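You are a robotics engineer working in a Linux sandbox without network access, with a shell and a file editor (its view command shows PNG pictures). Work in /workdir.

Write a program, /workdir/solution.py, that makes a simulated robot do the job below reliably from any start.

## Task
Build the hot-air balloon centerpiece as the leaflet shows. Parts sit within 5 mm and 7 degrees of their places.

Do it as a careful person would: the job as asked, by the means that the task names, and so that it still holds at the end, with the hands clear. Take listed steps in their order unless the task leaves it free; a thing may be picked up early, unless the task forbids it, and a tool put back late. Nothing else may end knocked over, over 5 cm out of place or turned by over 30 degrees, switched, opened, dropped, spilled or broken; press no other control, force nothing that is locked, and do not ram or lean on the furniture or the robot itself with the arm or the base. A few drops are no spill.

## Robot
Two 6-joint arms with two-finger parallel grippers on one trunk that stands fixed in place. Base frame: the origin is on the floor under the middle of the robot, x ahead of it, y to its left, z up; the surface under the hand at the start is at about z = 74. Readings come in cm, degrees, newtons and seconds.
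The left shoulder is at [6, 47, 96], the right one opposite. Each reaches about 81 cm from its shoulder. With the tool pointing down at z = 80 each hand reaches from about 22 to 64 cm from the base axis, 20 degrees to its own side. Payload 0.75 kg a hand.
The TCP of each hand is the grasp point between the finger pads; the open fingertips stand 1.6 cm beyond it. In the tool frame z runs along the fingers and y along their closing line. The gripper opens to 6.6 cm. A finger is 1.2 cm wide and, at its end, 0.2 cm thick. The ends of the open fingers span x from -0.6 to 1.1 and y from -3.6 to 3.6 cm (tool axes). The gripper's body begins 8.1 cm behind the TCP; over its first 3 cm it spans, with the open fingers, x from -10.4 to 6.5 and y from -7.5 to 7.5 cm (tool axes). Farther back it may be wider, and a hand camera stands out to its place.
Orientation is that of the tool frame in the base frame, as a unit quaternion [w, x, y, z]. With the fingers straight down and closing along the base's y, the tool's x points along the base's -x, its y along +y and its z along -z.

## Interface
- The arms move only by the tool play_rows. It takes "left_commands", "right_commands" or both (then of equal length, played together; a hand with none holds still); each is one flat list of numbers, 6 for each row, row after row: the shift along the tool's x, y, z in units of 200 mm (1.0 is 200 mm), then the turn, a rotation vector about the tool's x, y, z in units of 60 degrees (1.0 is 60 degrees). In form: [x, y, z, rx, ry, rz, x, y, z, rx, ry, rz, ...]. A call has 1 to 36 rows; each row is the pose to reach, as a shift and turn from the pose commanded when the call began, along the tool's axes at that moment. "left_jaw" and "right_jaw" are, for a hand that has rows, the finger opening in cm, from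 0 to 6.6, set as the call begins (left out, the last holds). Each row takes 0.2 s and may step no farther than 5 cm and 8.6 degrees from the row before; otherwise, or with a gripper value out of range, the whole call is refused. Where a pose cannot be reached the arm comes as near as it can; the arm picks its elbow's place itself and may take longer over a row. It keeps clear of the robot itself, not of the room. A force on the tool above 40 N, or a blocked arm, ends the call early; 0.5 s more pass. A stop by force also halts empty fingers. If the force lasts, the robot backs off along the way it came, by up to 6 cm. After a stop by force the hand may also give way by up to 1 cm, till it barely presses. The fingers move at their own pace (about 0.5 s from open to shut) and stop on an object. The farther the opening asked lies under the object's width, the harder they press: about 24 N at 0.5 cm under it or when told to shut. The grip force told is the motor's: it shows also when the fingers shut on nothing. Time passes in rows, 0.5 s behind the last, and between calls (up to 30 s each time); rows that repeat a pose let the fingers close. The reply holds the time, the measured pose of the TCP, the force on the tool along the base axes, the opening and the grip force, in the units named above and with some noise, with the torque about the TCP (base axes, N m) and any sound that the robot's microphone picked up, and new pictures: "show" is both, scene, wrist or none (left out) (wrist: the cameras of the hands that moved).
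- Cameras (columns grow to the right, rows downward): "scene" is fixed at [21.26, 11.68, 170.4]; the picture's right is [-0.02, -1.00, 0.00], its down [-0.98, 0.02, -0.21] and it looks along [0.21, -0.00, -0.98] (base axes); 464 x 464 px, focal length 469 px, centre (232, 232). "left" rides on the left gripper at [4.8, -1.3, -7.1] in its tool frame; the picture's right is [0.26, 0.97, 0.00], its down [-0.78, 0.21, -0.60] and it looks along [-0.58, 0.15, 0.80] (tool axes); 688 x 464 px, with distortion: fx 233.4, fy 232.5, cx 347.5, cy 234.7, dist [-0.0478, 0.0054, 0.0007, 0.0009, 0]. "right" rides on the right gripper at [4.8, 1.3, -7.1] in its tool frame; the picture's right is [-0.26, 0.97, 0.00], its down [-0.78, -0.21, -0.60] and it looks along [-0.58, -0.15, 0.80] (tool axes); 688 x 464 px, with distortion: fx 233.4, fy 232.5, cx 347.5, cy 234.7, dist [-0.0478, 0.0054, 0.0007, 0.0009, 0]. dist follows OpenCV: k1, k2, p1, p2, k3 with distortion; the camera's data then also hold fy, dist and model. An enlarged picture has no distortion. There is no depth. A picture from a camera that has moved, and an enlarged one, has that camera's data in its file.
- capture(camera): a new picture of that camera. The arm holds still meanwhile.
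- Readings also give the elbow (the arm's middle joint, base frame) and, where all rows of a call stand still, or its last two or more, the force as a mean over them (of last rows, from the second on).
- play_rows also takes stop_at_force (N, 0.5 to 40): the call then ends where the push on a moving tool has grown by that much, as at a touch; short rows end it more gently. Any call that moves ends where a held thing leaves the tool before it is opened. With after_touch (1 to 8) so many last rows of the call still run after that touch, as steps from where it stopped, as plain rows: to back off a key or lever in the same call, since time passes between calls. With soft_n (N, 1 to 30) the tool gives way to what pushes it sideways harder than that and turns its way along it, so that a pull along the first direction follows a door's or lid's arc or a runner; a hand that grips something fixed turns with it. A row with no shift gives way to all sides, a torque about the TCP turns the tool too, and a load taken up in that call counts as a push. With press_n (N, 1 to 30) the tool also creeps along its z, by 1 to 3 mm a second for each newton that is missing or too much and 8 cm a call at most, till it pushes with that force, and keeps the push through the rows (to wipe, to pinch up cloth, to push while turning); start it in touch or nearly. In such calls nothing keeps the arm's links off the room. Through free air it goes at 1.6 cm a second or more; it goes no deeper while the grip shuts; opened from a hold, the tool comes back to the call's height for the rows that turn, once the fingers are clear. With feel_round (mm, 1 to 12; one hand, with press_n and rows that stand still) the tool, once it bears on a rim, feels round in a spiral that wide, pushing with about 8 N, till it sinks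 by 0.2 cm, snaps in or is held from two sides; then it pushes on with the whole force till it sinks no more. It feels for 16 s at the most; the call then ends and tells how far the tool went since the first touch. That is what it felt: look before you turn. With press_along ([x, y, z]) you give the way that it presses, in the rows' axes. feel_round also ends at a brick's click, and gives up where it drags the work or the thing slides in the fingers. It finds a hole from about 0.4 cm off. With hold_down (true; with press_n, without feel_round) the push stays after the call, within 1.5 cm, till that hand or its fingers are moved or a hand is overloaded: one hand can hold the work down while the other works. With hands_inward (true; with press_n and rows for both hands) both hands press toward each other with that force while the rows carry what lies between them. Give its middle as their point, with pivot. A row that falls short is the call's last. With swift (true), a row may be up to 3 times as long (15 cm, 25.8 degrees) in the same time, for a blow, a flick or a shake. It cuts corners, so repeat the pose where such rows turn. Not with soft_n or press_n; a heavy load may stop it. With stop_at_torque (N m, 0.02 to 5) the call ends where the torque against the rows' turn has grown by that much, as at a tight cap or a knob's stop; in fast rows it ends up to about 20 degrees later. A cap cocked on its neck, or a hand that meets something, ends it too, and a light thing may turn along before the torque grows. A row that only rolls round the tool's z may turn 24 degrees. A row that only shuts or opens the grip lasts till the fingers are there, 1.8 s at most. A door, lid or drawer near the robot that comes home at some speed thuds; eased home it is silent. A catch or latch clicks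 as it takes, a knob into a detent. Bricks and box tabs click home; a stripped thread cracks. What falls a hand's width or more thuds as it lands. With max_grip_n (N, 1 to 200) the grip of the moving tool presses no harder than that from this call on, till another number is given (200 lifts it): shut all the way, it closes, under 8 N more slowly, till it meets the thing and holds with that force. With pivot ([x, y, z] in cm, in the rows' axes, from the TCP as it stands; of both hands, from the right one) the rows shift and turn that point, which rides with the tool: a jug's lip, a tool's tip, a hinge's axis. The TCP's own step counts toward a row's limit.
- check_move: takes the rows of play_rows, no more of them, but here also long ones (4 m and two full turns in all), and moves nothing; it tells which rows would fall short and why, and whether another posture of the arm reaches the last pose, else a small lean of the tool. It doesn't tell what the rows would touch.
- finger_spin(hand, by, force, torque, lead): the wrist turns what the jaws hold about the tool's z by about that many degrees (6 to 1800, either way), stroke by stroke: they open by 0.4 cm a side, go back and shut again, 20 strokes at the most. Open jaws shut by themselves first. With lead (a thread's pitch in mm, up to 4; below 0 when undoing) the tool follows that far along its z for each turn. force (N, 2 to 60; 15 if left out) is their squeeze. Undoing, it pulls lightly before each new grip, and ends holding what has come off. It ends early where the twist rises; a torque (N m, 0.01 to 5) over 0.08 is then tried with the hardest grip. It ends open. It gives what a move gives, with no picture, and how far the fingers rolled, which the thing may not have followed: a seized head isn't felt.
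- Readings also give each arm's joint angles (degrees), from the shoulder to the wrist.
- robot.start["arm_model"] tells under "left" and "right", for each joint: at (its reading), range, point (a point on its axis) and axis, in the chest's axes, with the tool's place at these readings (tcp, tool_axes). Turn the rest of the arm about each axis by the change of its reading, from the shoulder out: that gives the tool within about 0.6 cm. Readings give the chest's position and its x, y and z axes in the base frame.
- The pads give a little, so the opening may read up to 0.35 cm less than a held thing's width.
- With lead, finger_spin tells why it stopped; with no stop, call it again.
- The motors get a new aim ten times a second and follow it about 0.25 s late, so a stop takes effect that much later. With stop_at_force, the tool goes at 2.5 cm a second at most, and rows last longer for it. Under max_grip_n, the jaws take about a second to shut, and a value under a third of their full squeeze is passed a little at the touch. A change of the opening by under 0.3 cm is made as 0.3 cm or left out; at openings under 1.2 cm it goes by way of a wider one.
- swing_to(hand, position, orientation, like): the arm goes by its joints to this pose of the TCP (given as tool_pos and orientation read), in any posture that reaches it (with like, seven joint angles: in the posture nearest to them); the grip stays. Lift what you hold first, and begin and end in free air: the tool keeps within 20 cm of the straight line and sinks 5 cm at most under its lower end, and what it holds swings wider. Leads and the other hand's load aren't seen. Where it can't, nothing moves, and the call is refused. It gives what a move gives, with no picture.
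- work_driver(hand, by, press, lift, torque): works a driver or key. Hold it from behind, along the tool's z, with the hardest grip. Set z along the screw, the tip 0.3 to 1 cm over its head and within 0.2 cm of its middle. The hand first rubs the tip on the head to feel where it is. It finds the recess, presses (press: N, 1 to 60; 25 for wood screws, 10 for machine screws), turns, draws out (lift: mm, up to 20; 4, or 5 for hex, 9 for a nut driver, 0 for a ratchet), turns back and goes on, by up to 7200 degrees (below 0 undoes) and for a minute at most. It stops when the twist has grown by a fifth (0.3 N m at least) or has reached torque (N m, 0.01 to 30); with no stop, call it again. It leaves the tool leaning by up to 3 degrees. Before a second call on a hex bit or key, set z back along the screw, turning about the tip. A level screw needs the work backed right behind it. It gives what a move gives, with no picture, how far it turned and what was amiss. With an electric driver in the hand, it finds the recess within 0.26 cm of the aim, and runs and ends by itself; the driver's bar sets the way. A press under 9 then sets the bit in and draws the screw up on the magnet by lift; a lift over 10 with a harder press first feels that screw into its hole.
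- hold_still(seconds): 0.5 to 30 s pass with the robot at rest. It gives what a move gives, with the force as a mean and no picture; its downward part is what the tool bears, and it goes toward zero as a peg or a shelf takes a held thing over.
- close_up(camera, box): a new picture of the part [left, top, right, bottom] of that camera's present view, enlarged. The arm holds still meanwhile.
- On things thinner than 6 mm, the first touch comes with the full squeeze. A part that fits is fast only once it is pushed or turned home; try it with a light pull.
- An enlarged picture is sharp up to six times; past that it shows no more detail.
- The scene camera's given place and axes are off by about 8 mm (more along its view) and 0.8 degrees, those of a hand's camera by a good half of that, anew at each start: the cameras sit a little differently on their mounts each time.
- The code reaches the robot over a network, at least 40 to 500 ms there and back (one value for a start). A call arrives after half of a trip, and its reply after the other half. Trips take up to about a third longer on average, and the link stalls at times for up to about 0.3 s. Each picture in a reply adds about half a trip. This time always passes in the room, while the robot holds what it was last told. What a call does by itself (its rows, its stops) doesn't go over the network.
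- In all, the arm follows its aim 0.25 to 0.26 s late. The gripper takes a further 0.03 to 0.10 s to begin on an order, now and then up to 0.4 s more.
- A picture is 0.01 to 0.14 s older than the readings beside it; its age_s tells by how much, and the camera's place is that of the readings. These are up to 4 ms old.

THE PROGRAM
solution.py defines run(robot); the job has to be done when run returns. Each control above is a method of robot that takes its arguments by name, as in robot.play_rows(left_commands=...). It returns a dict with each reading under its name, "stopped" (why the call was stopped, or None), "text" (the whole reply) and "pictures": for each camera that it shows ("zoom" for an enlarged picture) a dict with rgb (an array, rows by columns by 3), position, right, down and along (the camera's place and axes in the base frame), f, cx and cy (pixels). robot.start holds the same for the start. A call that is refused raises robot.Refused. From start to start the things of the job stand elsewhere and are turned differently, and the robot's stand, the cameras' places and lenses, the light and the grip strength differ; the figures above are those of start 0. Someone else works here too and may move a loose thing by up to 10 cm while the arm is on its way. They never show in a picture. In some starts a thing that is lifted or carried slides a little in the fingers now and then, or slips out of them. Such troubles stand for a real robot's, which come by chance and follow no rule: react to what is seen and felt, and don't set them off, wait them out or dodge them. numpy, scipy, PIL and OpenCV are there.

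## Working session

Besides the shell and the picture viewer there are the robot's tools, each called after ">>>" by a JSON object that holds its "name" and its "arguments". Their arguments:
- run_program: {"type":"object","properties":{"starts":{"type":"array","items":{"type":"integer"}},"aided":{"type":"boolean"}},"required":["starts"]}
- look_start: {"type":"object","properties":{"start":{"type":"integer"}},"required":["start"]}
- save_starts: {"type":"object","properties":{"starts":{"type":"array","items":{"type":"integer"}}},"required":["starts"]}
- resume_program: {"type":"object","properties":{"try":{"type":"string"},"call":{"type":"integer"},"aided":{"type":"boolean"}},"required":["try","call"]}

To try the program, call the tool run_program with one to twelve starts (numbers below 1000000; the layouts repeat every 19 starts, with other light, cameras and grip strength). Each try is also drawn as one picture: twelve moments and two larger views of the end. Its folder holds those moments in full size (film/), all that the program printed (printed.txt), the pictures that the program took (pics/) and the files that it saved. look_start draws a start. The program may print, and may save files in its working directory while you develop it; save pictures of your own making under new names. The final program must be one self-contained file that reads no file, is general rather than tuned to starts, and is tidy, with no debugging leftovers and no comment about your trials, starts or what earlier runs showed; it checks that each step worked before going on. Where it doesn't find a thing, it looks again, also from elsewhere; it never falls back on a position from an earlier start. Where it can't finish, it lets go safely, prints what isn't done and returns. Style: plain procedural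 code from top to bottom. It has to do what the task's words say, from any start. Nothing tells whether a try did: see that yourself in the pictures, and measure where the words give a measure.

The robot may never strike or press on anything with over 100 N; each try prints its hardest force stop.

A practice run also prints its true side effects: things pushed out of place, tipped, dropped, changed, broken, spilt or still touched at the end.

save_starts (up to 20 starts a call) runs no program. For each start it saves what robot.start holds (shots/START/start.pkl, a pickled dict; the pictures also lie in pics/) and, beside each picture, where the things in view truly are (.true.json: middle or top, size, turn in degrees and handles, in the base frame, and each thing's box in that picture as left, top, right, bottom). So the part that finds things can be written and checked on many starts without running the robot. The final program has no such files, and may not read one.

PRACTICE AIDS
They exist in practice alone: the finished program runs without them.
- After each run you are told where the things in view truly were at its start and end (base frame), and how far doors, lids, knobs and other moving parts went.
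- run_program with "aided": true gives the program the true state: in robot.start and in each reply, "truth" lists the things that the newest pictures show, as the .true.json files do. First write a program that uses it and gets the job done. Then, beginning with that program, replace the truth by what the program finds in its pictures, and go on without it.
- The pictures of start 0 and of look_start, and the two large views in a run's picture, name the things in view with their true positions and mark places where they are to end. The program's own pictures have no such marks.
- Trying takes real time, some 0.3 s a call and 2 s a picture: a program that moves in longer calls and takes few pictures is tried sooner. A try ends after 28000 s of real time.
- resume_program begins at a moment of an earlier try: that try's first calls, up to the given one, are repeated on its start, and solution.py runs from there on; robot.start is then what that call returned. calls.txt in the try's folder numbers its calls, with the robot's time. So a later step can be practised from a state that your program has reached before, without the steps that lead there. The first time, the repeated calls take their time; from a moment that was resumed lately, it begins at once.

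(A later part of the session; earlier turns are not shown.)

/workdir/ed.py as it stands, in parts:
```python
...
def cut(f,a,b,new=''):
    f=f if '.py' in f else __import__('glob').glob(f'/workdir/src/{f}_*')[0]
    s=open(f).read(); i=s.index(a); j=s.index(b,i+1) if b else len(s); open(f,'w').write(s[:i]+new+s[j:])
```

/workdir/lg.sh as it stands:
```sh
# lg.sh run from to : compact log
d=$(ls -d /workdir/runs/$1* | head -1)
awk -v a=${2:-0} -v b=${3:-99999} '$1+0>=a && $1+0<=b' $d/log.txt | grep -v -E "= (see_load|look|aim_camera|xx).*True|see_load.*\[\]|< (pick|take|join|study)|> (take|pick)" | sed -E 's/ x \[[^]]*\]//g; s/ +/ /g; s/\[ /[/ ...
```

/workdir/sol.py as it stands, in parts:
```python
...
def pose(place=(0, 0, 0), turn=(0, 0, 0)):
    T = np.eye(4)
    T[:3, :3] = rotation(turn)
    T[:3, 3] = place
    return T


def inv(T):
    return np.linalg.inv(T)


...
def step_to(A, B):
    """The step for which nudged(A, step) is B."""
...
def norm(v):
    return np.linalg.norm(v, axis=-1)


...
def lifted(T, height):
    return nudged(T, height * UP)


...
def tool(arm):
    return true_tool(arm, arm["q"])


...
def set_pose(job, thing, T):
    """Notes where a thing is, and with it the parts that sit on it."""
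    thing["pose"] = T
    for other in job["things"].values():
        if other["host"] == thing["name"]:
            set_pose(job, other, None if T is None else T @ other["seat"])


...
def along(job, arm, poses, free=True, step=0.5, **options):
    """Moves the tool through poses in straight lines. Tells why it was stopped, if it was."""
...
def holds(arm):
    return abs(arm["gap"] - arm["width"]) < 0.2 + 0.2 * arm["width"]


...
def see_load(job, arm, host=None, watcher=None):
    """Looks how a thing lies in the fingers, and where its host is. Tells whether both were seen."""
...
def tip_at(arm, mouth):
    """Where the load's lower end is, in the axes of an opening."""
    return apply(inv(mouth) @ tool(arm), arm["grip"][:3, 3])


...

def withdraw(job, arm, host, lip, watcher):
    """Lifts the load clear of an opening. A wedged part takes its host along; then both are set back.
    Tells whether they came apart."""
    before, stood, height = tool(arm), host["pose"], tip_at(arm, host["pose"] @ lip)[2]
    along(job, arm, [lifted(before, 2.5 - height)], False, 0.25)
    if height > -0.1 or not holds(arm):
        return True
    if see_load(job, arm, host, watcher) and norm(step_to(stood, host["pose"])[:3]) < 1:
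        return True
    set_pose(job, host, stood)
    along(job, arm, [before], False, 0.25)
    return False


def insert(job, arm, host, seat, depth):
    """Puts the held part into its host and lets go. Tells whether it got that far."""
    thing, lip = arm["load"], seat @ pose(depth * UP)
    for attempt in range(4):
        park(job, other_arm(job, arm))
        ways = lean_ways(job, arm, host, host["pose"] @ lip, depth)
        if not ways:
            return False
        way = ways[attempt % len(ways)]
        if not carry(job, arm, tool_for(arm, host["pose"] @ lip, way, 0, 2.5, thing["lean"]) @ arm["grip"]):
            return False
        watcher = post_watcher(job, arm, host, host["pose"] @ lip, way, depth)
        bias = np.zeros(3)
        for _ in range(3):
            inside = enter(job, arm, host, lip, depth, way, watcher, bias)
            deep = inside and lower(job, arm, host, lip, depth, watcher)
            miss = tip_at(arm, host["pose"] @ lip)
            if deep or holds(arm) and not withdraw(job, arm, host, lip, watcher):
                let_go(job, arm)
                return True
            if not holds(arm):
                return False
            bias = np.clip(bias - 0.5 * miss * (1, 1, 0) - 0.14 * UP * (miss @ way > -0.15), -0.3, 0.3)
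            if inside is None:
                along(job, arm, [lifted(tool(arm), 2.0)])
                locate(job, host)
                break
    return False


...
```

```bash
cd /workdir; sh lg.sh '033*start84' 535 570 250; echo; sh lg.sh '033*start85' 560 592 250
```

```text
535 fit [189, 190] star 0.88 0.76 err [-0.02 0.12 0.04] tilt 2.0/2 | balloon 0.99 1.00 err [-0.01 0.1 0.03] yaw 0.4 tilt 0.1/0
536 = settle left <[34.11 2.83 103.02] y-29 t165> [1.12 0.1 4.77] 0.15 3 -> True at [34.07 2.83 102.8] F [4.2, -5.9, 3.3] gap 0.62 
538 fit [191, 192] star 0.76 0.76 err [-0.08 0.14 0.08] yaw -0.5 tilt 0.2/0 | balloon 0.98 0.98 err [-0.02 0.07 -0.] yaw 0.4 tilt 0.2/0
543 = settle left <[34.11 2.81 102.69] y-30 t165> [1.12 0.1 4.77] 0.07 8 -> True at [34.18 2.82 102.71] F [1.0, -1.6, 0.7] gap 0.62 
544 along <[34.11 2.81 101.69] y-30 t165> miss [0.04 -0.09 0.16 -0.23 -0.08 -0.14] at [34.15 2.72 101.85] F [2.6, -5.1, 1.5] gap 0.62 
546 fit [193, 194] star 0.74 0.70 err [-0.04 0.08 0.12] yaw -0.9 tilt 0.3/0 | balloon 0.98 0.97 err [-0.02 0.08 -0.04] yaw 0.3 tilt 0.2/0
546 < enter -> True 
547 along <[34.65 2.77 101.4] y-72 t172> miss [0.06 -0.01 0.1 -0.36 0.04 -0.03] at [34.71 2.76 101.49] F [0.9, -1.2, 0.0] gap 0.62 
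549 fit [195, 196] star 0.69 0.66 err [-0.08 0.11 0.07] yaw -0.1 tilt 7.9/8 | balloon 0.96 0.98 err [-0. 0.12 -0.02] yaw 0.3 tilt 1.1/1
549 !! WEDGE star 0.9
549 > withdraw left balloon <[0. 0. 13.2] y-60 t0> right
550 along <[34.66 2.8 104.93] y-74 t172> miss [0.16 -0.08 -0.01 -0.12 -0.24 0.03] at [34.82 2.73 104.92] F [3.2, -3.6, 2.6] gap 0.62 
552 fit [197, 198] star 0.84 0.80 err [-0.04 0.15 0.03] yaw 0.2 tilt 8.1/8 | balloon 0.05 1.00 err [-13.62 -9.86 12.27] yaw -4.9 tilt 0.9/63
552 fit [197, 198] star 0.83 0.80 err [-0.03 0.15 0.02] yaw 0.4 tilt 8.1/8 | balloon 0.09 1.00 err [-10.84 -12.06 12.33] yaw 2.9 tilt 0.7/63
552 = see_load left balloon right -> False [3.1s]
553 along <[34.66 2.8 101.45] y-74 t172> miss [0.05 -0.19 -0.17 -0.15 -0.01 -0.03] at [34.72 2.61 101.28] F [5.7, -7.7, 3.2] gap 0.62 
553 < withdraw -> False [3.2s]
555 !! SOUND heard: thud
555 = set_jaw left 2.40 -> None at [34.78 2.54 101.3] F [2.1, -1.7, 0.4] gap 2.42 
556 = let_go left -> None at [34.17 2.98 106.45] F [-3.5, 5.0, -3.5] gap 2.42 
556 < insert -> True [11.5s]
557 = travel right [-12.59 -11.82 99.23 1.29 92.65 2.59] -> True at [34.83 -53.27 108.1] F [-2.5, 1.2, -1.0] gap 4.21 
558 = travel left [54.78 -5.02 100.97 3.4 43.22 -0.77] -> True at [31.84 8.47 108.51] F [0.8, 0.5, 0.5] gap 2.42 
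559 fit [199] star 0.00 0.81 err [-15.65 7.31 22.48] yaw -2.3 tilt 1.1/144 | balloon 0.08 0.75 err [-13.47 -9.54 12.43] yaw -6.5 tilt 1.3/63
559 fit [199] star 0.00 0.87 err [-15.24 7.04 22.87] yaw -1.7 tilt 8.2/144 | balloon 0.08 0.75 err [-13.47 -9.54 12.43] yaw -6.5 tilt 1.3/63
560 fit [200] balloon 0.08 0.75 err [-13.47 -9.58 12.48] yaw -7.0 tilt 1.1/63
560 fit [200] balloon 0.14 0.84 err [-11.67 -7.75 12.47] yaw -1.7 tilt 1.1/63
560 fit [200] balloon 0.07 0.77 err [-13.48 -9.26 12.48] yaw -2.8 tilt 1.1/63
560 fit [200] balloon 0.15 0.88 err [-10.89 -7.83 12.5] yaw -2.7 tilt 1.1/63
560 fit [200] balloon 0.08 0.75 err [-13.48 -9.62 12.48] yaw -6.5 tilt 1.2/63
560 fit [200] balloon 0.04 0.79 err [-13.5 -9.22 12.48] yaw -4.4 tilt 1.3/63
560 fit [200] balloon 0.04 0.79 err [-13.5 -9.22 12.48] yaw -4.4 tilt 1.3/63
560 fit [200] balloon 0.16 0.82 err [-12.08 -8.64 12.39] yaw -5.0 tilt 11.4/63
560 = look left balloon 3.00 -> False 
561 = travel left [69.4 12.92 72.49 -24.09 78.73 60.76] -> True at [30.19 4.89 108.79] F [0.2, 3.1, -2.4] gap 2.42 
562 fit [201] star 0.00 0.82 err [-15.65 7.31 22.48] yaw -2.3 tilt 1.1/144 | balloon 0.07 0.80 err [-13.52 -9.86 12.49] yaw -7.0 tilt 1.3/63
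562 fit [201] star 0.00 0.85 err [-15.24 7.04 22.87] yaw -1.7 tilt 8.2/144 | balloon 0.07 0.80 err [-13.52 -9.86 12.49] yaw -7.0 tilt 1.3/63
563 fit [202] balloon 0.07 0.77 err [-13.49 -9.95 12.48] yaw -6.3 tilt 1.1/63
563 fit [202] balloon 0.13 0.89 err [-13.36 -12.69 12.5] yaw -15.2 tilt 1.1/63
563 fit [202] balloon 0.08 0.82 err [-13.15 -10.45 12.48] yaw -10.6 tilt 1.1/63
563 fit [202] balloon 0.13 0.88 err [-14.05 -12.1 12.46] yaw -15.4 tilt 1.0/63
563 fit [202] balloon 0.07 0.79 err [-13.45 -9.85 12.48] yaw -6.5 tilt 2.0/63
563 fit [202] balloon 0.07 0.77 err [-13.49 -9.95 12.48] yaw -6.2 tilt 1.3/63
563 fit [202] balloon 0.07 0.78 err [-13.49 -9.95 12.48] yaw -6.3 tilt 1.2/63
563 fit [202] balloon 0.08 0.87 err [-13.98 -11.1 12.41] yaw -6.8 tilt 8.3/63
563 = look left balloon 3.00 -> False 
564 = travel left [41.92 16.47 67.33 29.11 80.15 -59.03] -> True at [36.27 6.71 109.16] F [2.3, -2.6, -0.6] gap 2.42 
565 fit [203] star 0.00 0.81 err [-15.66 7.31 22.48] yaw -2.3 tilt 1.1/144 | balloon 0.01 0.79 err [-13.47 -9.68 12.48] yaw -6.9 tilt 1.1/63
565 fit [203] star 0.01 0.88 err [-15.31 7.07 22.86] yaw -1.7 tilt 8.0/144 | balloon 0.01 0.79 err [-13.47 -9.68 12.48] yaw -6.9 tilt 1.1/63
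566 fit [204] balloon 0.01 0.80 err [-13.59 -9.68 12.48] yaw -6.6 tilt 1.1/63
566 fit [204] balloon 0.07 0.80 err [-12.19 -7.72 12.48] yaw 0.1 tilt 1.1/63
566 fit [204] balloon 0.04 0.85 err [-14.54 -9.14 12.48] yaw -8.4 tilt 1.1/63
566 fit [204] balloon 0.07 0.78 err [-12.4 -7.61 12.48] yaw 0.4 tilt 1.0/63
566 fit [204] balloon 0.03 0.81 err [-13.47 -9.73 12.48] yaw -7.0 tilt 1.3/63
566 fit [204] balloon 0.04 0.73 err [-13.67 -10.16 12.48] yaw -7.8 tilt 1.3/63
566 fit [204] balloon 0.04 0.73 err [-13.67 -10.16 12.48] yaw -7.8 tilt 1.3/63
566 fit [204] balloon 0.06 0.78 err [-14.14 -10.08 12.48] yaw -7.4 tilt 2.8/63
566 = look left balloon 3.00 -> False [3.0s]
566 = inspect left star balloon <[0. 0. 11.6] y119 t0> -> False [12.1s]
566 > locate star
567 = travel left [58.43 32.02 29.75 -2.15 106.17 -30.28] -> True at [33.55 3.26 112.89] F [-4.4, 7.2, -4.6] gap 2.42 
568 fit [205] star 0.00 1.00 err [-15.24 7.04 22.87] yaw -1.7 tilt 8.2/144
568 fit [205] star 0.12 1.00 err [-11.69 7.69 22.87] yaw -5.4 tilt 8.2/144
568 fit [205] star 0.08 1.00 err [-15.58 8.15 22.86] yaw -5.4 tilt 8.2/144
568 fit [205] star 0.12 1.00 err [-11.65 8.11 22.86] yaw -4.3 tilt 8.2/144
568 fit [205] star 0.00 1.00 err [-15.24 7.04 22.87] yaw -1.7 tilt 8.2/144
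568 fit [205] star 0.03 1.00 err [-15.57 7.4 22.87] yaw -2.8 tilt 8.3/144
568 fit [205] star 0.03 1.00 err [-15.57 7.4 22.87] yaw -2.8 tilt 8.3/144
568 fit [205] star 0.03 1.00 err [-15.57 7.4 22.87] yaw -2.8 tilt 8.3/144
568 = look left star 3.50 -> False 
569 = travel left [67.23 15.39 61.71 -18.23 87.27 52.61] -> True at [30.51 4.6 111.71] F [3.0, -5.7, 2.0] gap 2.42 
570 fit [206] star 0.00 0.85 err [-15.24 7.04 22.87] yaw -1.7 tilt 8.2/144
570 fit [206] star 0.24 1.00 err [-14.74 5.67 22.86] yaw 6.7 tilt 8.2/144
570 fit [206] star 0.17 0.96 err [-15.83 6.13 22.87] yaw -0.5 tilt 8.2/144
570 fit [206] star 0.22 1.00 err [-14.33 5.52 22.88] yaw 6.0 tilt 8.2/144
570 fit [206] star 0.00 0.85 err [-15.24 7.04 22.87] yaw -1.7 tilt 8.2/144
570 fit [206] star 0.05 0.88 err [-14.74 6.52 22.87] yaw -1.7 tilt 8.2/144
570 fit [206] star 0.09 0.91 err [-14.87 6.12 22.87] yaw -1.8 tilt 7.9/144
570 fit [206] star 0.27 0.95 err [-15.15 5.83 22.87] yaw 0.6 tilt 6.7/144
570 = look left star 3.50 -> False 
570 > recover star

565 = settle left <[34.44 1.65 102.56] y-37 t165> [1.12 0.17 4.75] 0.07 8 -> True at [34.43 1.64 102.54] F [0.9, -0.5, 0.0] gap 0.62 
566 along <[34.44 1.65 101.56] y-37 t165> miss [0. 0.02 0.09 -0.01 -0.02 -0.] at [34.44 1.67 101.65] F [-2.7, 2.7, -1.1] gap 0.62 
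568 fit [205, 206] star 0.72 0.77 err [0.14 0.29 -0.] yaw 0.1 tilt 0.2/1 | balloon 0.96 0.86 err [0.11 0.26 -0.1] yaw 0.4 tilt 0.2/0
568 < enter -> True 
569 along <[33.94 1.9 100.82] y-36 t157> miss [-0.05 0.06 0.14 -0.11 -0.11 0.12] at [33.89 1.96 100.96] F [-0.6, 1.2, 0.4] gap 0.62 
571 fit [207, 208] star 0.71 0.69 err [0.2 0.31 -0.08] tilt 7.5/7 | balloon 0.94 0.85 err [0.15 0.21 -0.13] yaw 0.7 tilt 1.9/2
571 !! WEDGE star 1.4
571 > withdraw left balloon <[-0. -0. 13.2] y-59 t0> right
572 along <[33.77 1.94 104.8] y-36 t157> miss [0.01 0.11 -0.08 -0.04 0.1 0.26] at [33.78 2.05 104.72] F [1.1, -0.7, -0.2] gap 0.62 
574 fit [209, 210] star 0.75 0.84 err [0.18 0.26 -0.09] yaw 0.9 tilt 7.2/7 | balloon 0.95 0.96 err [0.21 0.23 -0.19] yaw 0.3 tilt 3.5/4
575 along <[33.77 1.94 100.97] y-36 t157> miss [0.16 -0.12 0.92 -1.13 -0.62 0.25] at [33.93 1.82 101.89] F [-1.1, 0.0, 4.9] gap 0.62 
575 < withdraw -> False 
577 = set_jaw left 2.40 -> None at [33.96 1.84 101.91] F [0.7, -1.6, -1.1] gap 2.42 
578 = let_go left -> None at [32.5 2.73 106.55] F [1.8, -1.5, 1.2] gap 2.42 
578 < insert -> True [9.6s]
579 = travel right [-10.91 -11.91 99.39 -2.67 93.52 6.78] -> True at [35.03 -53.11 107.41] F [-2.2, 0.5, -1.0] gap 4.23 
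580 = travel left [57.82 0.25 96.57 -2.99 44.79 -2.08] -> True at [31.87 6.35 107.74] F [-0.3, -0.5, -0.5] gap 2.42 
581 fit [211] star 0.03 0.81 err [17.92 -6.62 14.99] yaw 88.2 tilt 2.2/90 | balloon 0.10 0.79 err [8.56 -2.64 11.87] yaw 14.7 tilt 2.0/113
581 fit [211] star 0.06 0.94 err [18.28 -6.63 16.23] yaw 89.0 tilt 8.3/90 | balloon 0.08 0.84 err [9.05 -2.43 11.8] yaw 14.5 tilt 1.6/113
582 fit [212] balloon 0.09 0.79 err [8.61 -2.72 11.78] yaw 14.7 tilt 1.9/113
582 fit [212] balloon 0.12 0.85 err [9.2 -2.39 11.77] yaw 6.3 tilt 1.9/113
582 fit [212] balloon 0.16 0.85 err [9.26 -1.92 11.78] yaw 10.6 tilt 1.9/113
582 fit [212] balloon 0.12 0.87 err [9.19 -1.88 11.77] yaw 8.0 tilt 1.9/113
582 fit [212] balloon 0.09 0.78 err [8.63 -2.66 11.78] yaw 14.7 tilt 1.8/113
582 fit [212] balloon 0.08 0.82 err [8.52 -2.94 11.77] yaw 12.7 tilt 1.4/113
582 fit [212] balloon 0.07 0.80 err [8.48 -2.92 11.78] yaw 12.5 tilt 1.6/113
582 fit [212] balloon 0.07 0.80 err [8.45 -2.94 11.78] yaw 13.3 tilt 1.6/113
582 = look left balloon 3.00 -> False 
583 = travel left [70.6 18.54 66.4 -29.12 81.28 56.81] -> True at [30.93 2.95 107.95] F [0.6, -2.6, 1.4] gap 2.42 
584 fit [213] star 0.02 0.86 err [18.11 -6.69 15.13] yaw 88.0 tilt 1.6/90 | balloon 0.10 0.88 err [8.27 -3.21 11.72] yaw 15.0 tilt 3.2/113
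584 fit [213] star 0.00 0.95 err [18.16 -6.68 16.2] yaw 89.0 tilt 8.4/90 | balloon 0.10 0.88 err [8.27 -3.21 11.72] yaw 15.0 tilt 3.2/113
585 fit [214] balloon 0.01 0.87 err [8.56 -2.75 11.77] yaw 14.3 tilt 1.9/113
585 fit [214] balloon 0.11 0.88 err [7.09 -4.42 11.77] yaw 17.1 tilt 1.9/113
585 fit [214] balloon 0.10 0.90 err [7.66 -3.29 11.77] yaw 16.6 tilt 1.9/113
585 fit [214] balloon 0.16 0.90 err [8.04 -4.25 11.81] yaw 19.2 tilt 1.8/113
585 fit [214] balloon 0.02 0.88 err [8.55 -2.67 11.77] yaw 14.2 tilt 2.4/113
585 fit [214] balloon 0.07 0.86 err [8.5 -3.05 11.77] yaw 13.4 tilt 1.3/113
585 fit [214] balloon 0.07 0.86 err [8.5 -3.05 11.77] yaw 13.4 tilt 1.3/113
585 fit [214] balloon 0.12 0.88 err [8.28 -3.31 11.77] yaw 12.8 tilt 2.5/113
585 = look left balloon 3.00 -> False 
586 = travel left [45.65 20.31 63.72 23.34 81.56 -60.36] -> True at [35.98 4.97 108.28] F [2.8, -1.5, 0.5] gap 2.42 
587 fit [215] star 0.00 0.81 err [18.04 -6.65 15.07] yaw 88.0 tilt 1.9/90 | balloon 0.01 0.90 err [8.6 -2.57 11.76] yaw 14.9 tilt 2.0/113
587 fit [215] star 0.00 0.95 err [18.16 -6.68 16.2] yaw 89.0 tilt 8.4/90 | balloon 0.01 0.90 err [8.6 -2.57 11.76] yaw 14.9 tilt 2.0/113
588 fit [216] balloon 0.01 0.88 err [8.58 -2.56 11.77] yaw 14.9 tilt 1.9/113
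588 fit [216] balloon 0.06 0.71 err [10.09 0.71 11.76] yaw 6.6 tilt 1.9/113
588 fit [216] balloon 0.02 0.80 err [8.06 -3.49 11.77] yaw 16.6 tilt 1.9/113
588 fit [216] balloon 0.06 0.71 err [10.09 0.71 11.76] yaw 6.6 tilt 1.9/113
588 fit [216] balloon 0.01 0.89 err [8.6 -2.56 11.77] yaw 14.8 tilt 2.3/113
588 fit [216] balloon 0.01 0.86 err [8.2 -2.76 11.77] yaw 15.7 tilt 1.9/113
588 fit [216] balloon 0.02 0.82 err [8.14 -2.65 11.76] yaw 15.8 tilt 2.6/113
588 fit [216] balloon 0.02 0.80 err [8.17 -2.82 11.77] yaw 15.8 tilt 1.8/113
588 = look left balloon 3.00 -> False [3.0s]
588 = inspect left star balloon <[0. 0. 11.6] y121 t0> -> False [11.3s]
588 > locate star
589 = travel left [57.14 18.16 56.44 -1.7 87.04 -5.18] -> True at [33.13 4.83 112.28] F [2.6, -4.3, 2.9] gap 2.42 
590 fit [217] star 0.03 1.00 err [18.21 -6.77 16.21] yaw 89.0 tilt 8.4/90
590 fit [217] star 0.08 1.00 err [21.08 -8.18 16.2] yaw -82.7 tilt 8.4/90
590 fit [217] star 0.07 1.00 err [18.79 -6.89 16.2] yaw -88.9 tilt 8.4/90
590 fit [217] star 0.16 1.00 err [20.99 -8.03 16.2] yaw -83.0 tilt 8.4/90
590 fit [217] star 0.03 1.00 err [18.2 -6.73 16.21] yaw 89.0 tilt 7.6/90
590 fit [217] star 0.08 1.00 err [18.69 -6.87 16.2] yaw 89.0 tilt 8.6/90
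590 fit [217] star 0.09 1.00 err [18.69 -6.88 16.21] yaw 89.1 tilt 8.7/90
590 fit [217] star 0.07 1.00 err [18.68 -6.87 16.21] yaw 89.1 tilt 8.5/90
590 = look left star 3.50 -> False 
591 = travel left [69.15 20.56 54.77 -23.53 91.44 49.05] -> True at [30.48 3.47 111.54] F [0.0, -1.5, 0.3] gap 2.42 
592 fit [218] star 0.01 1.00 err [18.13 -6.77 16.2] yaw 89.1 tilt 8.4/90
592 fit [218] star 0.08 1.00 err [21.77 -4.53 16.21] yaw -83.4 tilt 8.4/90
592 fit [218] star 0.10 1.00 err [18.21 -7.8 16.2] yaw -86.8 tilt 8.4/90
592 fit [218] star 0.13 1.00 err [21.78 -4.5 16.21] yaw -82.0 tilt 8.4/90
592 fit [218] star 0.01 1.00 err [18.13 -6.76 16.21] yaw 89.1 tilt 8.2/90
592 fit [218] star 0.03 1.00 err [18.43 -7.19 16.21] yaw 89.1 tilt 8.3/90
592 fit [218] star 0.03 1.00 err [18.43 -7.19 16.21] yaw 89.1 tilt 8.3/90
592 fit [218] star 0.03 1.00 err [18.43 -7.19 16.21] yaw 89.1 tilt 8.3/90
592 = look left star 3.50 -> False 
592 > recover star
```

```bash
cd /workdir; cat src/80_handle.py
```

```text
# ---------------------------------------------------------------- picking and setting down

IN_HAND = np.array([0.25, 0.08, 0.25, 1.5, 4, 2])
FINGERTIPS = pose((0.3, 0, 1.0))
OPEN = (38, 0)  # the middle of the part of the table that both hands reach well


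def along(job, arm, poses, free=True, step=0.5, **options):
    """Moves the tool through poses in straight lines. Tells why it was stopped, if it was."""
    path, last = [], tool(arm)
    for T in poses:
        leg = step_to(last, T)
        count = int(max(norm(leg[:3]) / step, norm(leg[3:]) / min(4, 20 * step))) + 1
        path += [joints_for(arm, nudged(last, leg * (k + 1) / count)) for k in range(count)]
        last = T
    return follow(job, arm, path, free, **options)


def settle(job, arm, T, point, within, tries):
    """Goes to a pose again and again, till a point that rides with the tool is that near its place."""
    for _ in range(tries):
        if along(job, arm, [T]):
            return False
        if norm((apply(tool(arm), point) - apply(T, point)) * (1, 1, 0.5)) < within:
            break
    return True


def set_jaw(job, arm, opening, force=None):
    options = {arm["side"] + "_jaw": opening, **({"max_grip_n": force} if force else {})}
    play(job, arm, [backward(arm, arm["command"])] * (10 if force else 4), **options)


def twins(thing, T):
    """The poses in which a thing looks the same as at T."""
    return [T @ pose(turn=(0, 0, angle)) for angle in np.arange(0, 360, thing["period"])]


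def either_way(thing, T):
    """A pose, and the flipped one if a thing looks the same in that."""
    return [T] if thing["flip"] is None else [T, T @ thing["flip"]]


def easiest(job, arm, thing, grip, options):
    """Of some (cost, pose) of a thing, the one at which the arm grips it best, with room for the open hand."""
    frame, _, opening = grip
    rated = []
    for cost, T in options:
        if (T @ frame)[2, 2] < 0:
            poses = (T @ frame, T @ frame @ pose((0, 0, -4)), lifted(T @ frame, 4))
            postures = [joints_for(arm, each) for each in poses]
            margin, q = min(ease(arm, q) for q in postures), postures[0]
            if margin > 1:
                rated.append((cost + max(0, 25 - margin) ** 2 / 200 + abs(q[5]) / 120 + abs(q[3]) / 60, postures, T))
    best = (np.inf, None)
    for cost, postures, T in sorted(rated, key=lambda each: each[0]):
        if cost >= best[0]:
            break
        clear = room(job, arm, postures, opening, [thing], False).min()
        if clear > -0.15:
            best = min(best, (cost + 2 * max(0, 1 - clear) ** 2, T), key=lambda each: each[0])
    return best


def plan_carry(job, thing, start, goals, failed=()):
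    """The best arm, grip, start and goal for taking a thing from a pose to one of some (cost, pose), or None.
    What has failed in earlier plans counts against an arm and a grip."""
    starts = [(0, T) for each in ([start] if thing["host"] else either_way(thing, start)) for T in twins(thing, each)]
    goals = [(cost, T) for cost, goal in goals for T in twins(thing, goal)]
    best = (np.inf, None)
    for grip in thing["grips"]:
        slant = np.degrees(np.arccos(np.clip(-grip[0][2, 2], -1, 1)))
        for arm in job["arms"].values():
            awkward = slant / 40 + (slant > 46) + sum(0.5 + 2 * (plan[1] is grip) for plan in failed if plan[0] is arm)
            if awkward < best[0]:
                first, here = easiest(job, arm, thing, grip, starts)
                second, there = easiest(job, arm, thing, grip, goals if first < best[0] else [])
                best = min(best, (first + second + awkward, (arm, grip, here, there)), key=lambda each: each[0])
    return best[1]


def holds(arm):
    return abs(arm["gap"] - arm["width"]) < 0.2 + 0.2 * arm["width"]


def pictures_of(job, arm, thing, host, watcher):
    points = np.vstack([outline(each) for each in (thing, host) if each])
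    views = [zoom(job, arm, points, 0.8)]
    if watcher:
        views.append(dict(zoom(job, watcher, points, 0.8), drift=np.array([0.2, 0.2, 0.2, 0.3, 0.3, 0.3])))
    return views


def see_load(job, arm, host=None, watcher=None):
    """Looks how a thing lies in the fingers, and where its host is. Tells whether both were seen."""
    thing, guess = arm["load"], host
    set_pose(job, thing, tool(arm) @ arm["grip"])
    views = pictures_of(job, arm, thing, host, watcher)
    squash = max(0.01, 0.9 * (1 - arm["gap"] / thing["soft"])) if thing["soft"] else 0
    for doubt, tries in ((1, 8), (3, 30)):
        bodies = [body(thing, IN_HAND * doubt, tool(arm) @ FINGERTIPS, squash)]
        bodies += [body(guess, np.array(host["doubt"]) * (doubt, doubt, 1, doubt, doubt, doubt))] if host else []
        fit(job, views, bodies, tries)
        if min(each["share"] for each in bodies) > 0.58:
            break
        if host and bodies[1]["share"] < 0.58:
            guess = dict(host, pose=search(views[-1], host, host["pose"], 2.5, (-8, -4, 0, 4, 8)))
    for each, which in zip(bodies, (thing, host)):
        if each["share"] > 0.45:
            set_pose(job, which, each["found"])
    arm["grip"] = inv(tool(arm)) @ thing["pose"]
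    return min(each["share"] for each in bodies) > 0.45


def drawn_back(T):
    return [T @ pose((0, 0, -2.5)), lifted(T @ pose((0, 0, -4)), 1)]


def let_go(job, arm):
    """Opens the fingers without strain in the arm, and draws them back. Notes if they had lost the load."""
    thing = arm["load"]
    thing["dropped"] = not holds(arm)
    follow(job, arm, [arm["q"]], False)
    set_jaw(job, arm, arm["opening"])
    set_pose(job, thing, tool(arm) @ arm["grip"])
    arm["load"] = None
    along(job, arm, drawn_back(tool(arm)), step=0.7)


def approach(job, arm, thing, grip):
    """Brings the open fingers to a thing by sight. Tells whether they are round it."""
    frame, back, fingertips = grip[0], pose((0, 0, -4)), FINGERTIPS[:3, 3]
    for _ in range(3):
        planned = thing["pose"]
        there = travel(job, arm, joints_for(arm, planned @ frame @ back), **{arm["side"] + "_jaw": arm["opening"]})
        if not there or not look(job, arm, thing, 2.0):
            return False
        moved = step_to(planned, thing["pose"])
        if norm(moved[:3]) < 1.2 and norm(moved[3:]) < 8:
            break
        if easiest(job, arm, thing, grip, [(0, thing["pose"])])[1] is None:
            return False
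    T = thing["pose"] @ frame
    settle(job, arm, T @ pose((0, 0, -2.6)), fingertips, 0.15, 3)
    there = settle(job, arm, T, fingertips, 0.12, 4) and look(job, arm, thing, 0.5)
    if there and norm(step_to(thing["pose"] @ frame, tool(arm))[:3]) < 0.6:
        return True
    along(job, arm, [T @ back])
    return False


def pick(job, arm, thing, grip):
    """Grips a thing and lifts it. Round a flat thing, the fingertips shut along the table.
    Tells whether the hand holds it."""
    _, arm["width"], arm["opening"] = grip
    if not approach(job, arm, thing, grip):
        return False
    heights = outline(thing)[:, 2]
    if np.ptp(heights) < 0.9:
        balls = arm_balls(arm, arm["q"], arm["gap"])
        along(job, arm, [lifted(tool(arm), heights.min() - 0.3 - (balls[:, 2] - balls[:, 3]).min())], False, 0.1)
    set_jaw(job, arm, 0, thing["force"])
    arm["load"], arm["grip"] = thing, inv(tool(arm)) @ thing["pose"]
    if holds(arm):
        thing["series"] = thing["host"] = None
        along(job, arm, [lifted(tool(arm), 4.0)], False, 0.4)
    if not holds(arm):
        let_go(job, arm)
    return bool(arm["load"])


def gap_between(thing, T, others):
    """How far a thing at T keeps from others, seen from above."""
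    levels = np.array([0.4, 1.3, 3, 7])[:, None, None] * UP + TABLE * UP
    middles = np.array([outline(other).mean(0) for other in others])
    return min(distances(others, outline(thing, T) * (1, 1, 0) + levels).min(),
               distances([dict(thing, pose=T)], middles * (1, 1, 0) + levels).min())


def free_places(thing, others, near, yaws, rest, count=32):
    """Some (cost, pose) in which a thing can rest on the table away from others, the nearest to a place first."""
    spots = sorted((norm(np.array([x, y]) - near[:2]) / 10, x, y) for x in range(30, 52, 2) for y in range(-26, 32, 2))
    places = ((cost, pose((x, y, TABLE), (0, 0, yaw)) @ rest) for cost, x, y in spots for yaw in yaws)
    return list(islice(((cost, T) for cost, T in places if gap_between(thing, T, others) > 3.5), count))


def righted(thing, angle):
    """How a thing would rest on the origin if it were turned toward upright by up to some degrees."""
    T = thing["pose"]
    T = nudged(T, np.r_[0, 0, 0, unit(np.cross(T[:3, 2], UP)) * min(angle, tilt_of(T))])
    points = outline(thing, T)
    return nudged(T, -np.r_[points[:, :2].mean(0), points[:, 2].min()])


def plan_detour(job, thing, goals, failed):
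    """A plan for laying a thing down where a hand can take it on to its goal, or at least in the open."""
    others, yaws = standing(job, thing), range(0, 360, 45)
    places = free_places(thing, others, OPEN, yaws, thing["rest"], 300)
    stops = list(islice((stop for stop in places if plan_carry(job, thing, stop[1], goals)), 16))
    plan = plan_carry(job, thing, thing["pose"], stops, failed)
    for angle in (90, 45, 0):
        stops = free_places(thing, others, OPEN, yaws, righted(thing, angle))
        plan = plan or plan_carry(job, thing, thing["pose"], stops, failed)
    return plan


def plan_drag(job, thing):
    """The best arm and tool poses for drawing a thing toward the open under shut fingertips, or None."""
    column = outline(thing).mean(0) + np.arange(0, 8, 0.05)[:, None] * UP
    top, others, best = column[(distances([thing], column) > 0).argmax()], standing(job, thing), (np.inf, None)
    for shift in [7 * about("z", angle)[:, 0] for angle in np.arange(12) * np.pi / 6]:
        gaps = [gap_between(thing, nudged(thing["pose"], shift * part), others) for part in (0, 0.3, 0.6, 1)]
        if min(gaps) < min(gaps[0], 0.5) - 0.2:
            continue
        for arm, slant, turn in product(job["arms"].values(), (0, 20, 40, 55), (0, 30, -30, 60, -60)):
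            cost = norm((top + shift)[:2] - OPEN) / 2 - min(gaps[-1], 5) + slant / 40
            T = pointing(top, bearing(arm, top) + turn, slant) @ pose((-0.3, 0, -1.55))
            poses = [lifted(T, 3), T, nudged(T, shift), nudged(T, shift + 3 * UP)]
            postures = [joints_for(arm, each) for each in poses]
            in_reach = cost < best[0] and min(ease(arm, q) for q in postures) > 1
            if in_reach and room(job, arm, postures, 0, [thing]).min() > -0.15:
                best = (cost, (arm, poses))
    return best[1]


def drag(job, thing):
    """Draws a thing that no hand can grip toward the open."""
    plan = plan_drag(job, thing)
    if not plan:
        raise Stuck("no hand can take the " + thing["kind"] + " to its place")
    arm, poses = plan
    if travel(job, arm, joints_for(arm, poses[0]), **{arm["side"] + "_jaw": 0}):
        settle(job, arm, lifted(poses[1], 1.5), FINGERTIPS[:3, 3], 0.15, 3)
        along(job, arm, [lifted(T, -0.5) for T in poses[1:]], False, 0.25)
        set_pose(job, thing, nudged(thing["pose"], step_to(poses[1], poses[2])))
        set_jaw(job, arm, 4)


def take(job, thing, goals):
    """Picks a thing up for one of some (cost, pose); if no hand can take it there, it is first laid down
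    or drawn elsewhere. Gives the arm that holds it and the pose chosen."""
    failed = []
    for _ in range(10):
        job["before"] = whole_table(job)
        fence(job)
        direct = plan_carry(job, thing, thing["pose"], goals, failed)
        plan = direct or plan_detour(job, thing, goals, failed)
        if plan:
            arm, grip, start, goal = plan
            set_pose(job, thing, start)
            if not pick(job, arm, thing, grip):
                failed.append(plan)
            elif direct:
                return arm, goal
            else:
                set_down(job, arm, goal)
        else:
            drag(job, thing)
        if not plan or thing["dropped"] or not look(job, arm, thing):
            locate(job, thing)
    raise Stuck("I cannot pick up the " + thing["kind"])


def carry(job, arm, T):
    """Takes the load to a pose in free air. Tells whether it is there and still held."""
    return travel(job, arm, joints_for(arm, T @ inv(arm["grip"]))) and holds(arm)


def carry_aside(job, arm):
    """Takes the load over a free place where it can rest, in its usual way if that can be. Gives its pose there."""
    thing, grip = arm["load"], (inv(arm["grip"]), arm["width"], arm["opening"])
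    set_pose(job, thing, tool(arm) @ arm["grip"])
    for rest in either_way(thing, thing["rest"]) + [righted(thing, angle) for angle in (90, 45, 0)]:
        places = free_places(thing, standing(job), thing["pose"][:3, 3], range(0, 360, 45), rest, 200)
        T = easiest(job, arm, thing, grip, places)[1]
        if T is not None and holds(arm) and carry(job, arm, lifted(T, 2)):
            return T
    return tool(arm) @ arm["grip"]


def set_down(job, arm, goal=None):
    """Rests the load on the table and lets go: at a goal, or else on a free place nearby."""
    if (goal is None or not carry(job, arm, lifted(goal, 2))) and holds(arm):
        goal = carry_aside(job, arm)
    if holds(arm):
        see_load(job, arm)
        along(job, arm, [lifted(goal, height) @ inv(arm["grip"]) for height in (1.0, -0.25)], False, 0.25)
    let_go(job, arm)


def place_basket(job):
    """Stands the basket where both hands reach it, with its porch to the right hand. Clears that place first."""
    basket, *others = (job["things"][name] for name in LOOSE)
    for _ in range(7):
        review(job)
        spots = []
        for x in (33, 34.5, 36):
            for y in np.arange(-4, 7, 1.5):
                T = pose((x, y, TABLE), (0, 0, bearing(job["arms"]["right"], (x, y)) - 90))
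                if gap_between(basket, T, standing(job, basket, *others)) > 4:
                    blocking = [thing for thing in others if gap_between(basket, T, [thing]) < 2]
                    spots.append((np.hypot(x - 34.5, y - 2) + 6 * len(blocking), T, blocking))
        if not spots:
            return
        _, T, blocking = min(spots, key=lambda spot: spot[0])
        off = step_to(T, basket["pose"])
        if blocking:
            thing = blocking[0]
            obstacles = standing(job, thing) + [dict(basket, pose=T)]
            goals = free_places(thing, obstacles, thing["pose"][:3, 3], [yaw_of(thing["pose"])], np.eye(4))[:8]
        elif norm(off[:3]) > 1.5 or norm(off[3:]) > 10:
            thing = basket
            goals = [(4 * bool(turn) + abs(turn) / 30, turned(T, turn)) for turn in range(-150, 181, 30)
                     if gap_between(basket, turned(T, turn), standing(job, basket)) > 1]
        else:
            return
        set_down(job, *take(job, thing, goals))
        locate(job, thing)
```

```bash
cd /workdir; cat > /tmp/e1.py <<'EOF'
from ed import *
cut('85','def withdraw(','def insert(','''def withdraw(job, arm, host, lip, watcher):
    """Straightens the load and lifts it clear of an opening. A wedged part takes its host along; then both
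    are set back. Tells whether they came apart."""
    stood = host["pose"]
    tip = tip_at(arm, stood @ lip)
    inside = tip[2] < -0.1
    straight = stood @ lip @ pose(tip) @ inv(arm["grip"]) if inside else tool(arm)
    along(job, arm, [straight, lifted(straight, 2.5 - tip[2])], False, 0.25)
    if not inside or not holds(arm):
        return True
    if see_load(job, arm, host, watcher) and norm(step_to(stood, host["pose"])[:3]) < 1:
        return True
    set_pose(job, host, stood)
    along(job, arm, [straight], False, 0.25)
    return False


''')
EOF
cat ed.py; cat build.sh; cp -r src tmp/src_bak_2100
```

```text
def sub(f,a,b,n=1):
    f=f if '.py' in f else __import__('glob').glob(f'/workdir/src/{f}_*')[0]
    s=open(f).read(); assert s.count(a)>=1,(f,a); open(f,'w').write(s.replace(a,b) if n==0 else s.replace(a,b,n))
def cut(f,a,b,new=''):
    f=f if '.py' in f else __import__('glob').glob(f'/workdir/src/{f}_*')[0]
    s=open(f).read(); i=s.index(a); j=s.index(b,i+1) if b else len(s); open(f,'w').write(s[:i]+new+s[j:])
cd /workdir; cat src/*.py > sol.py
```

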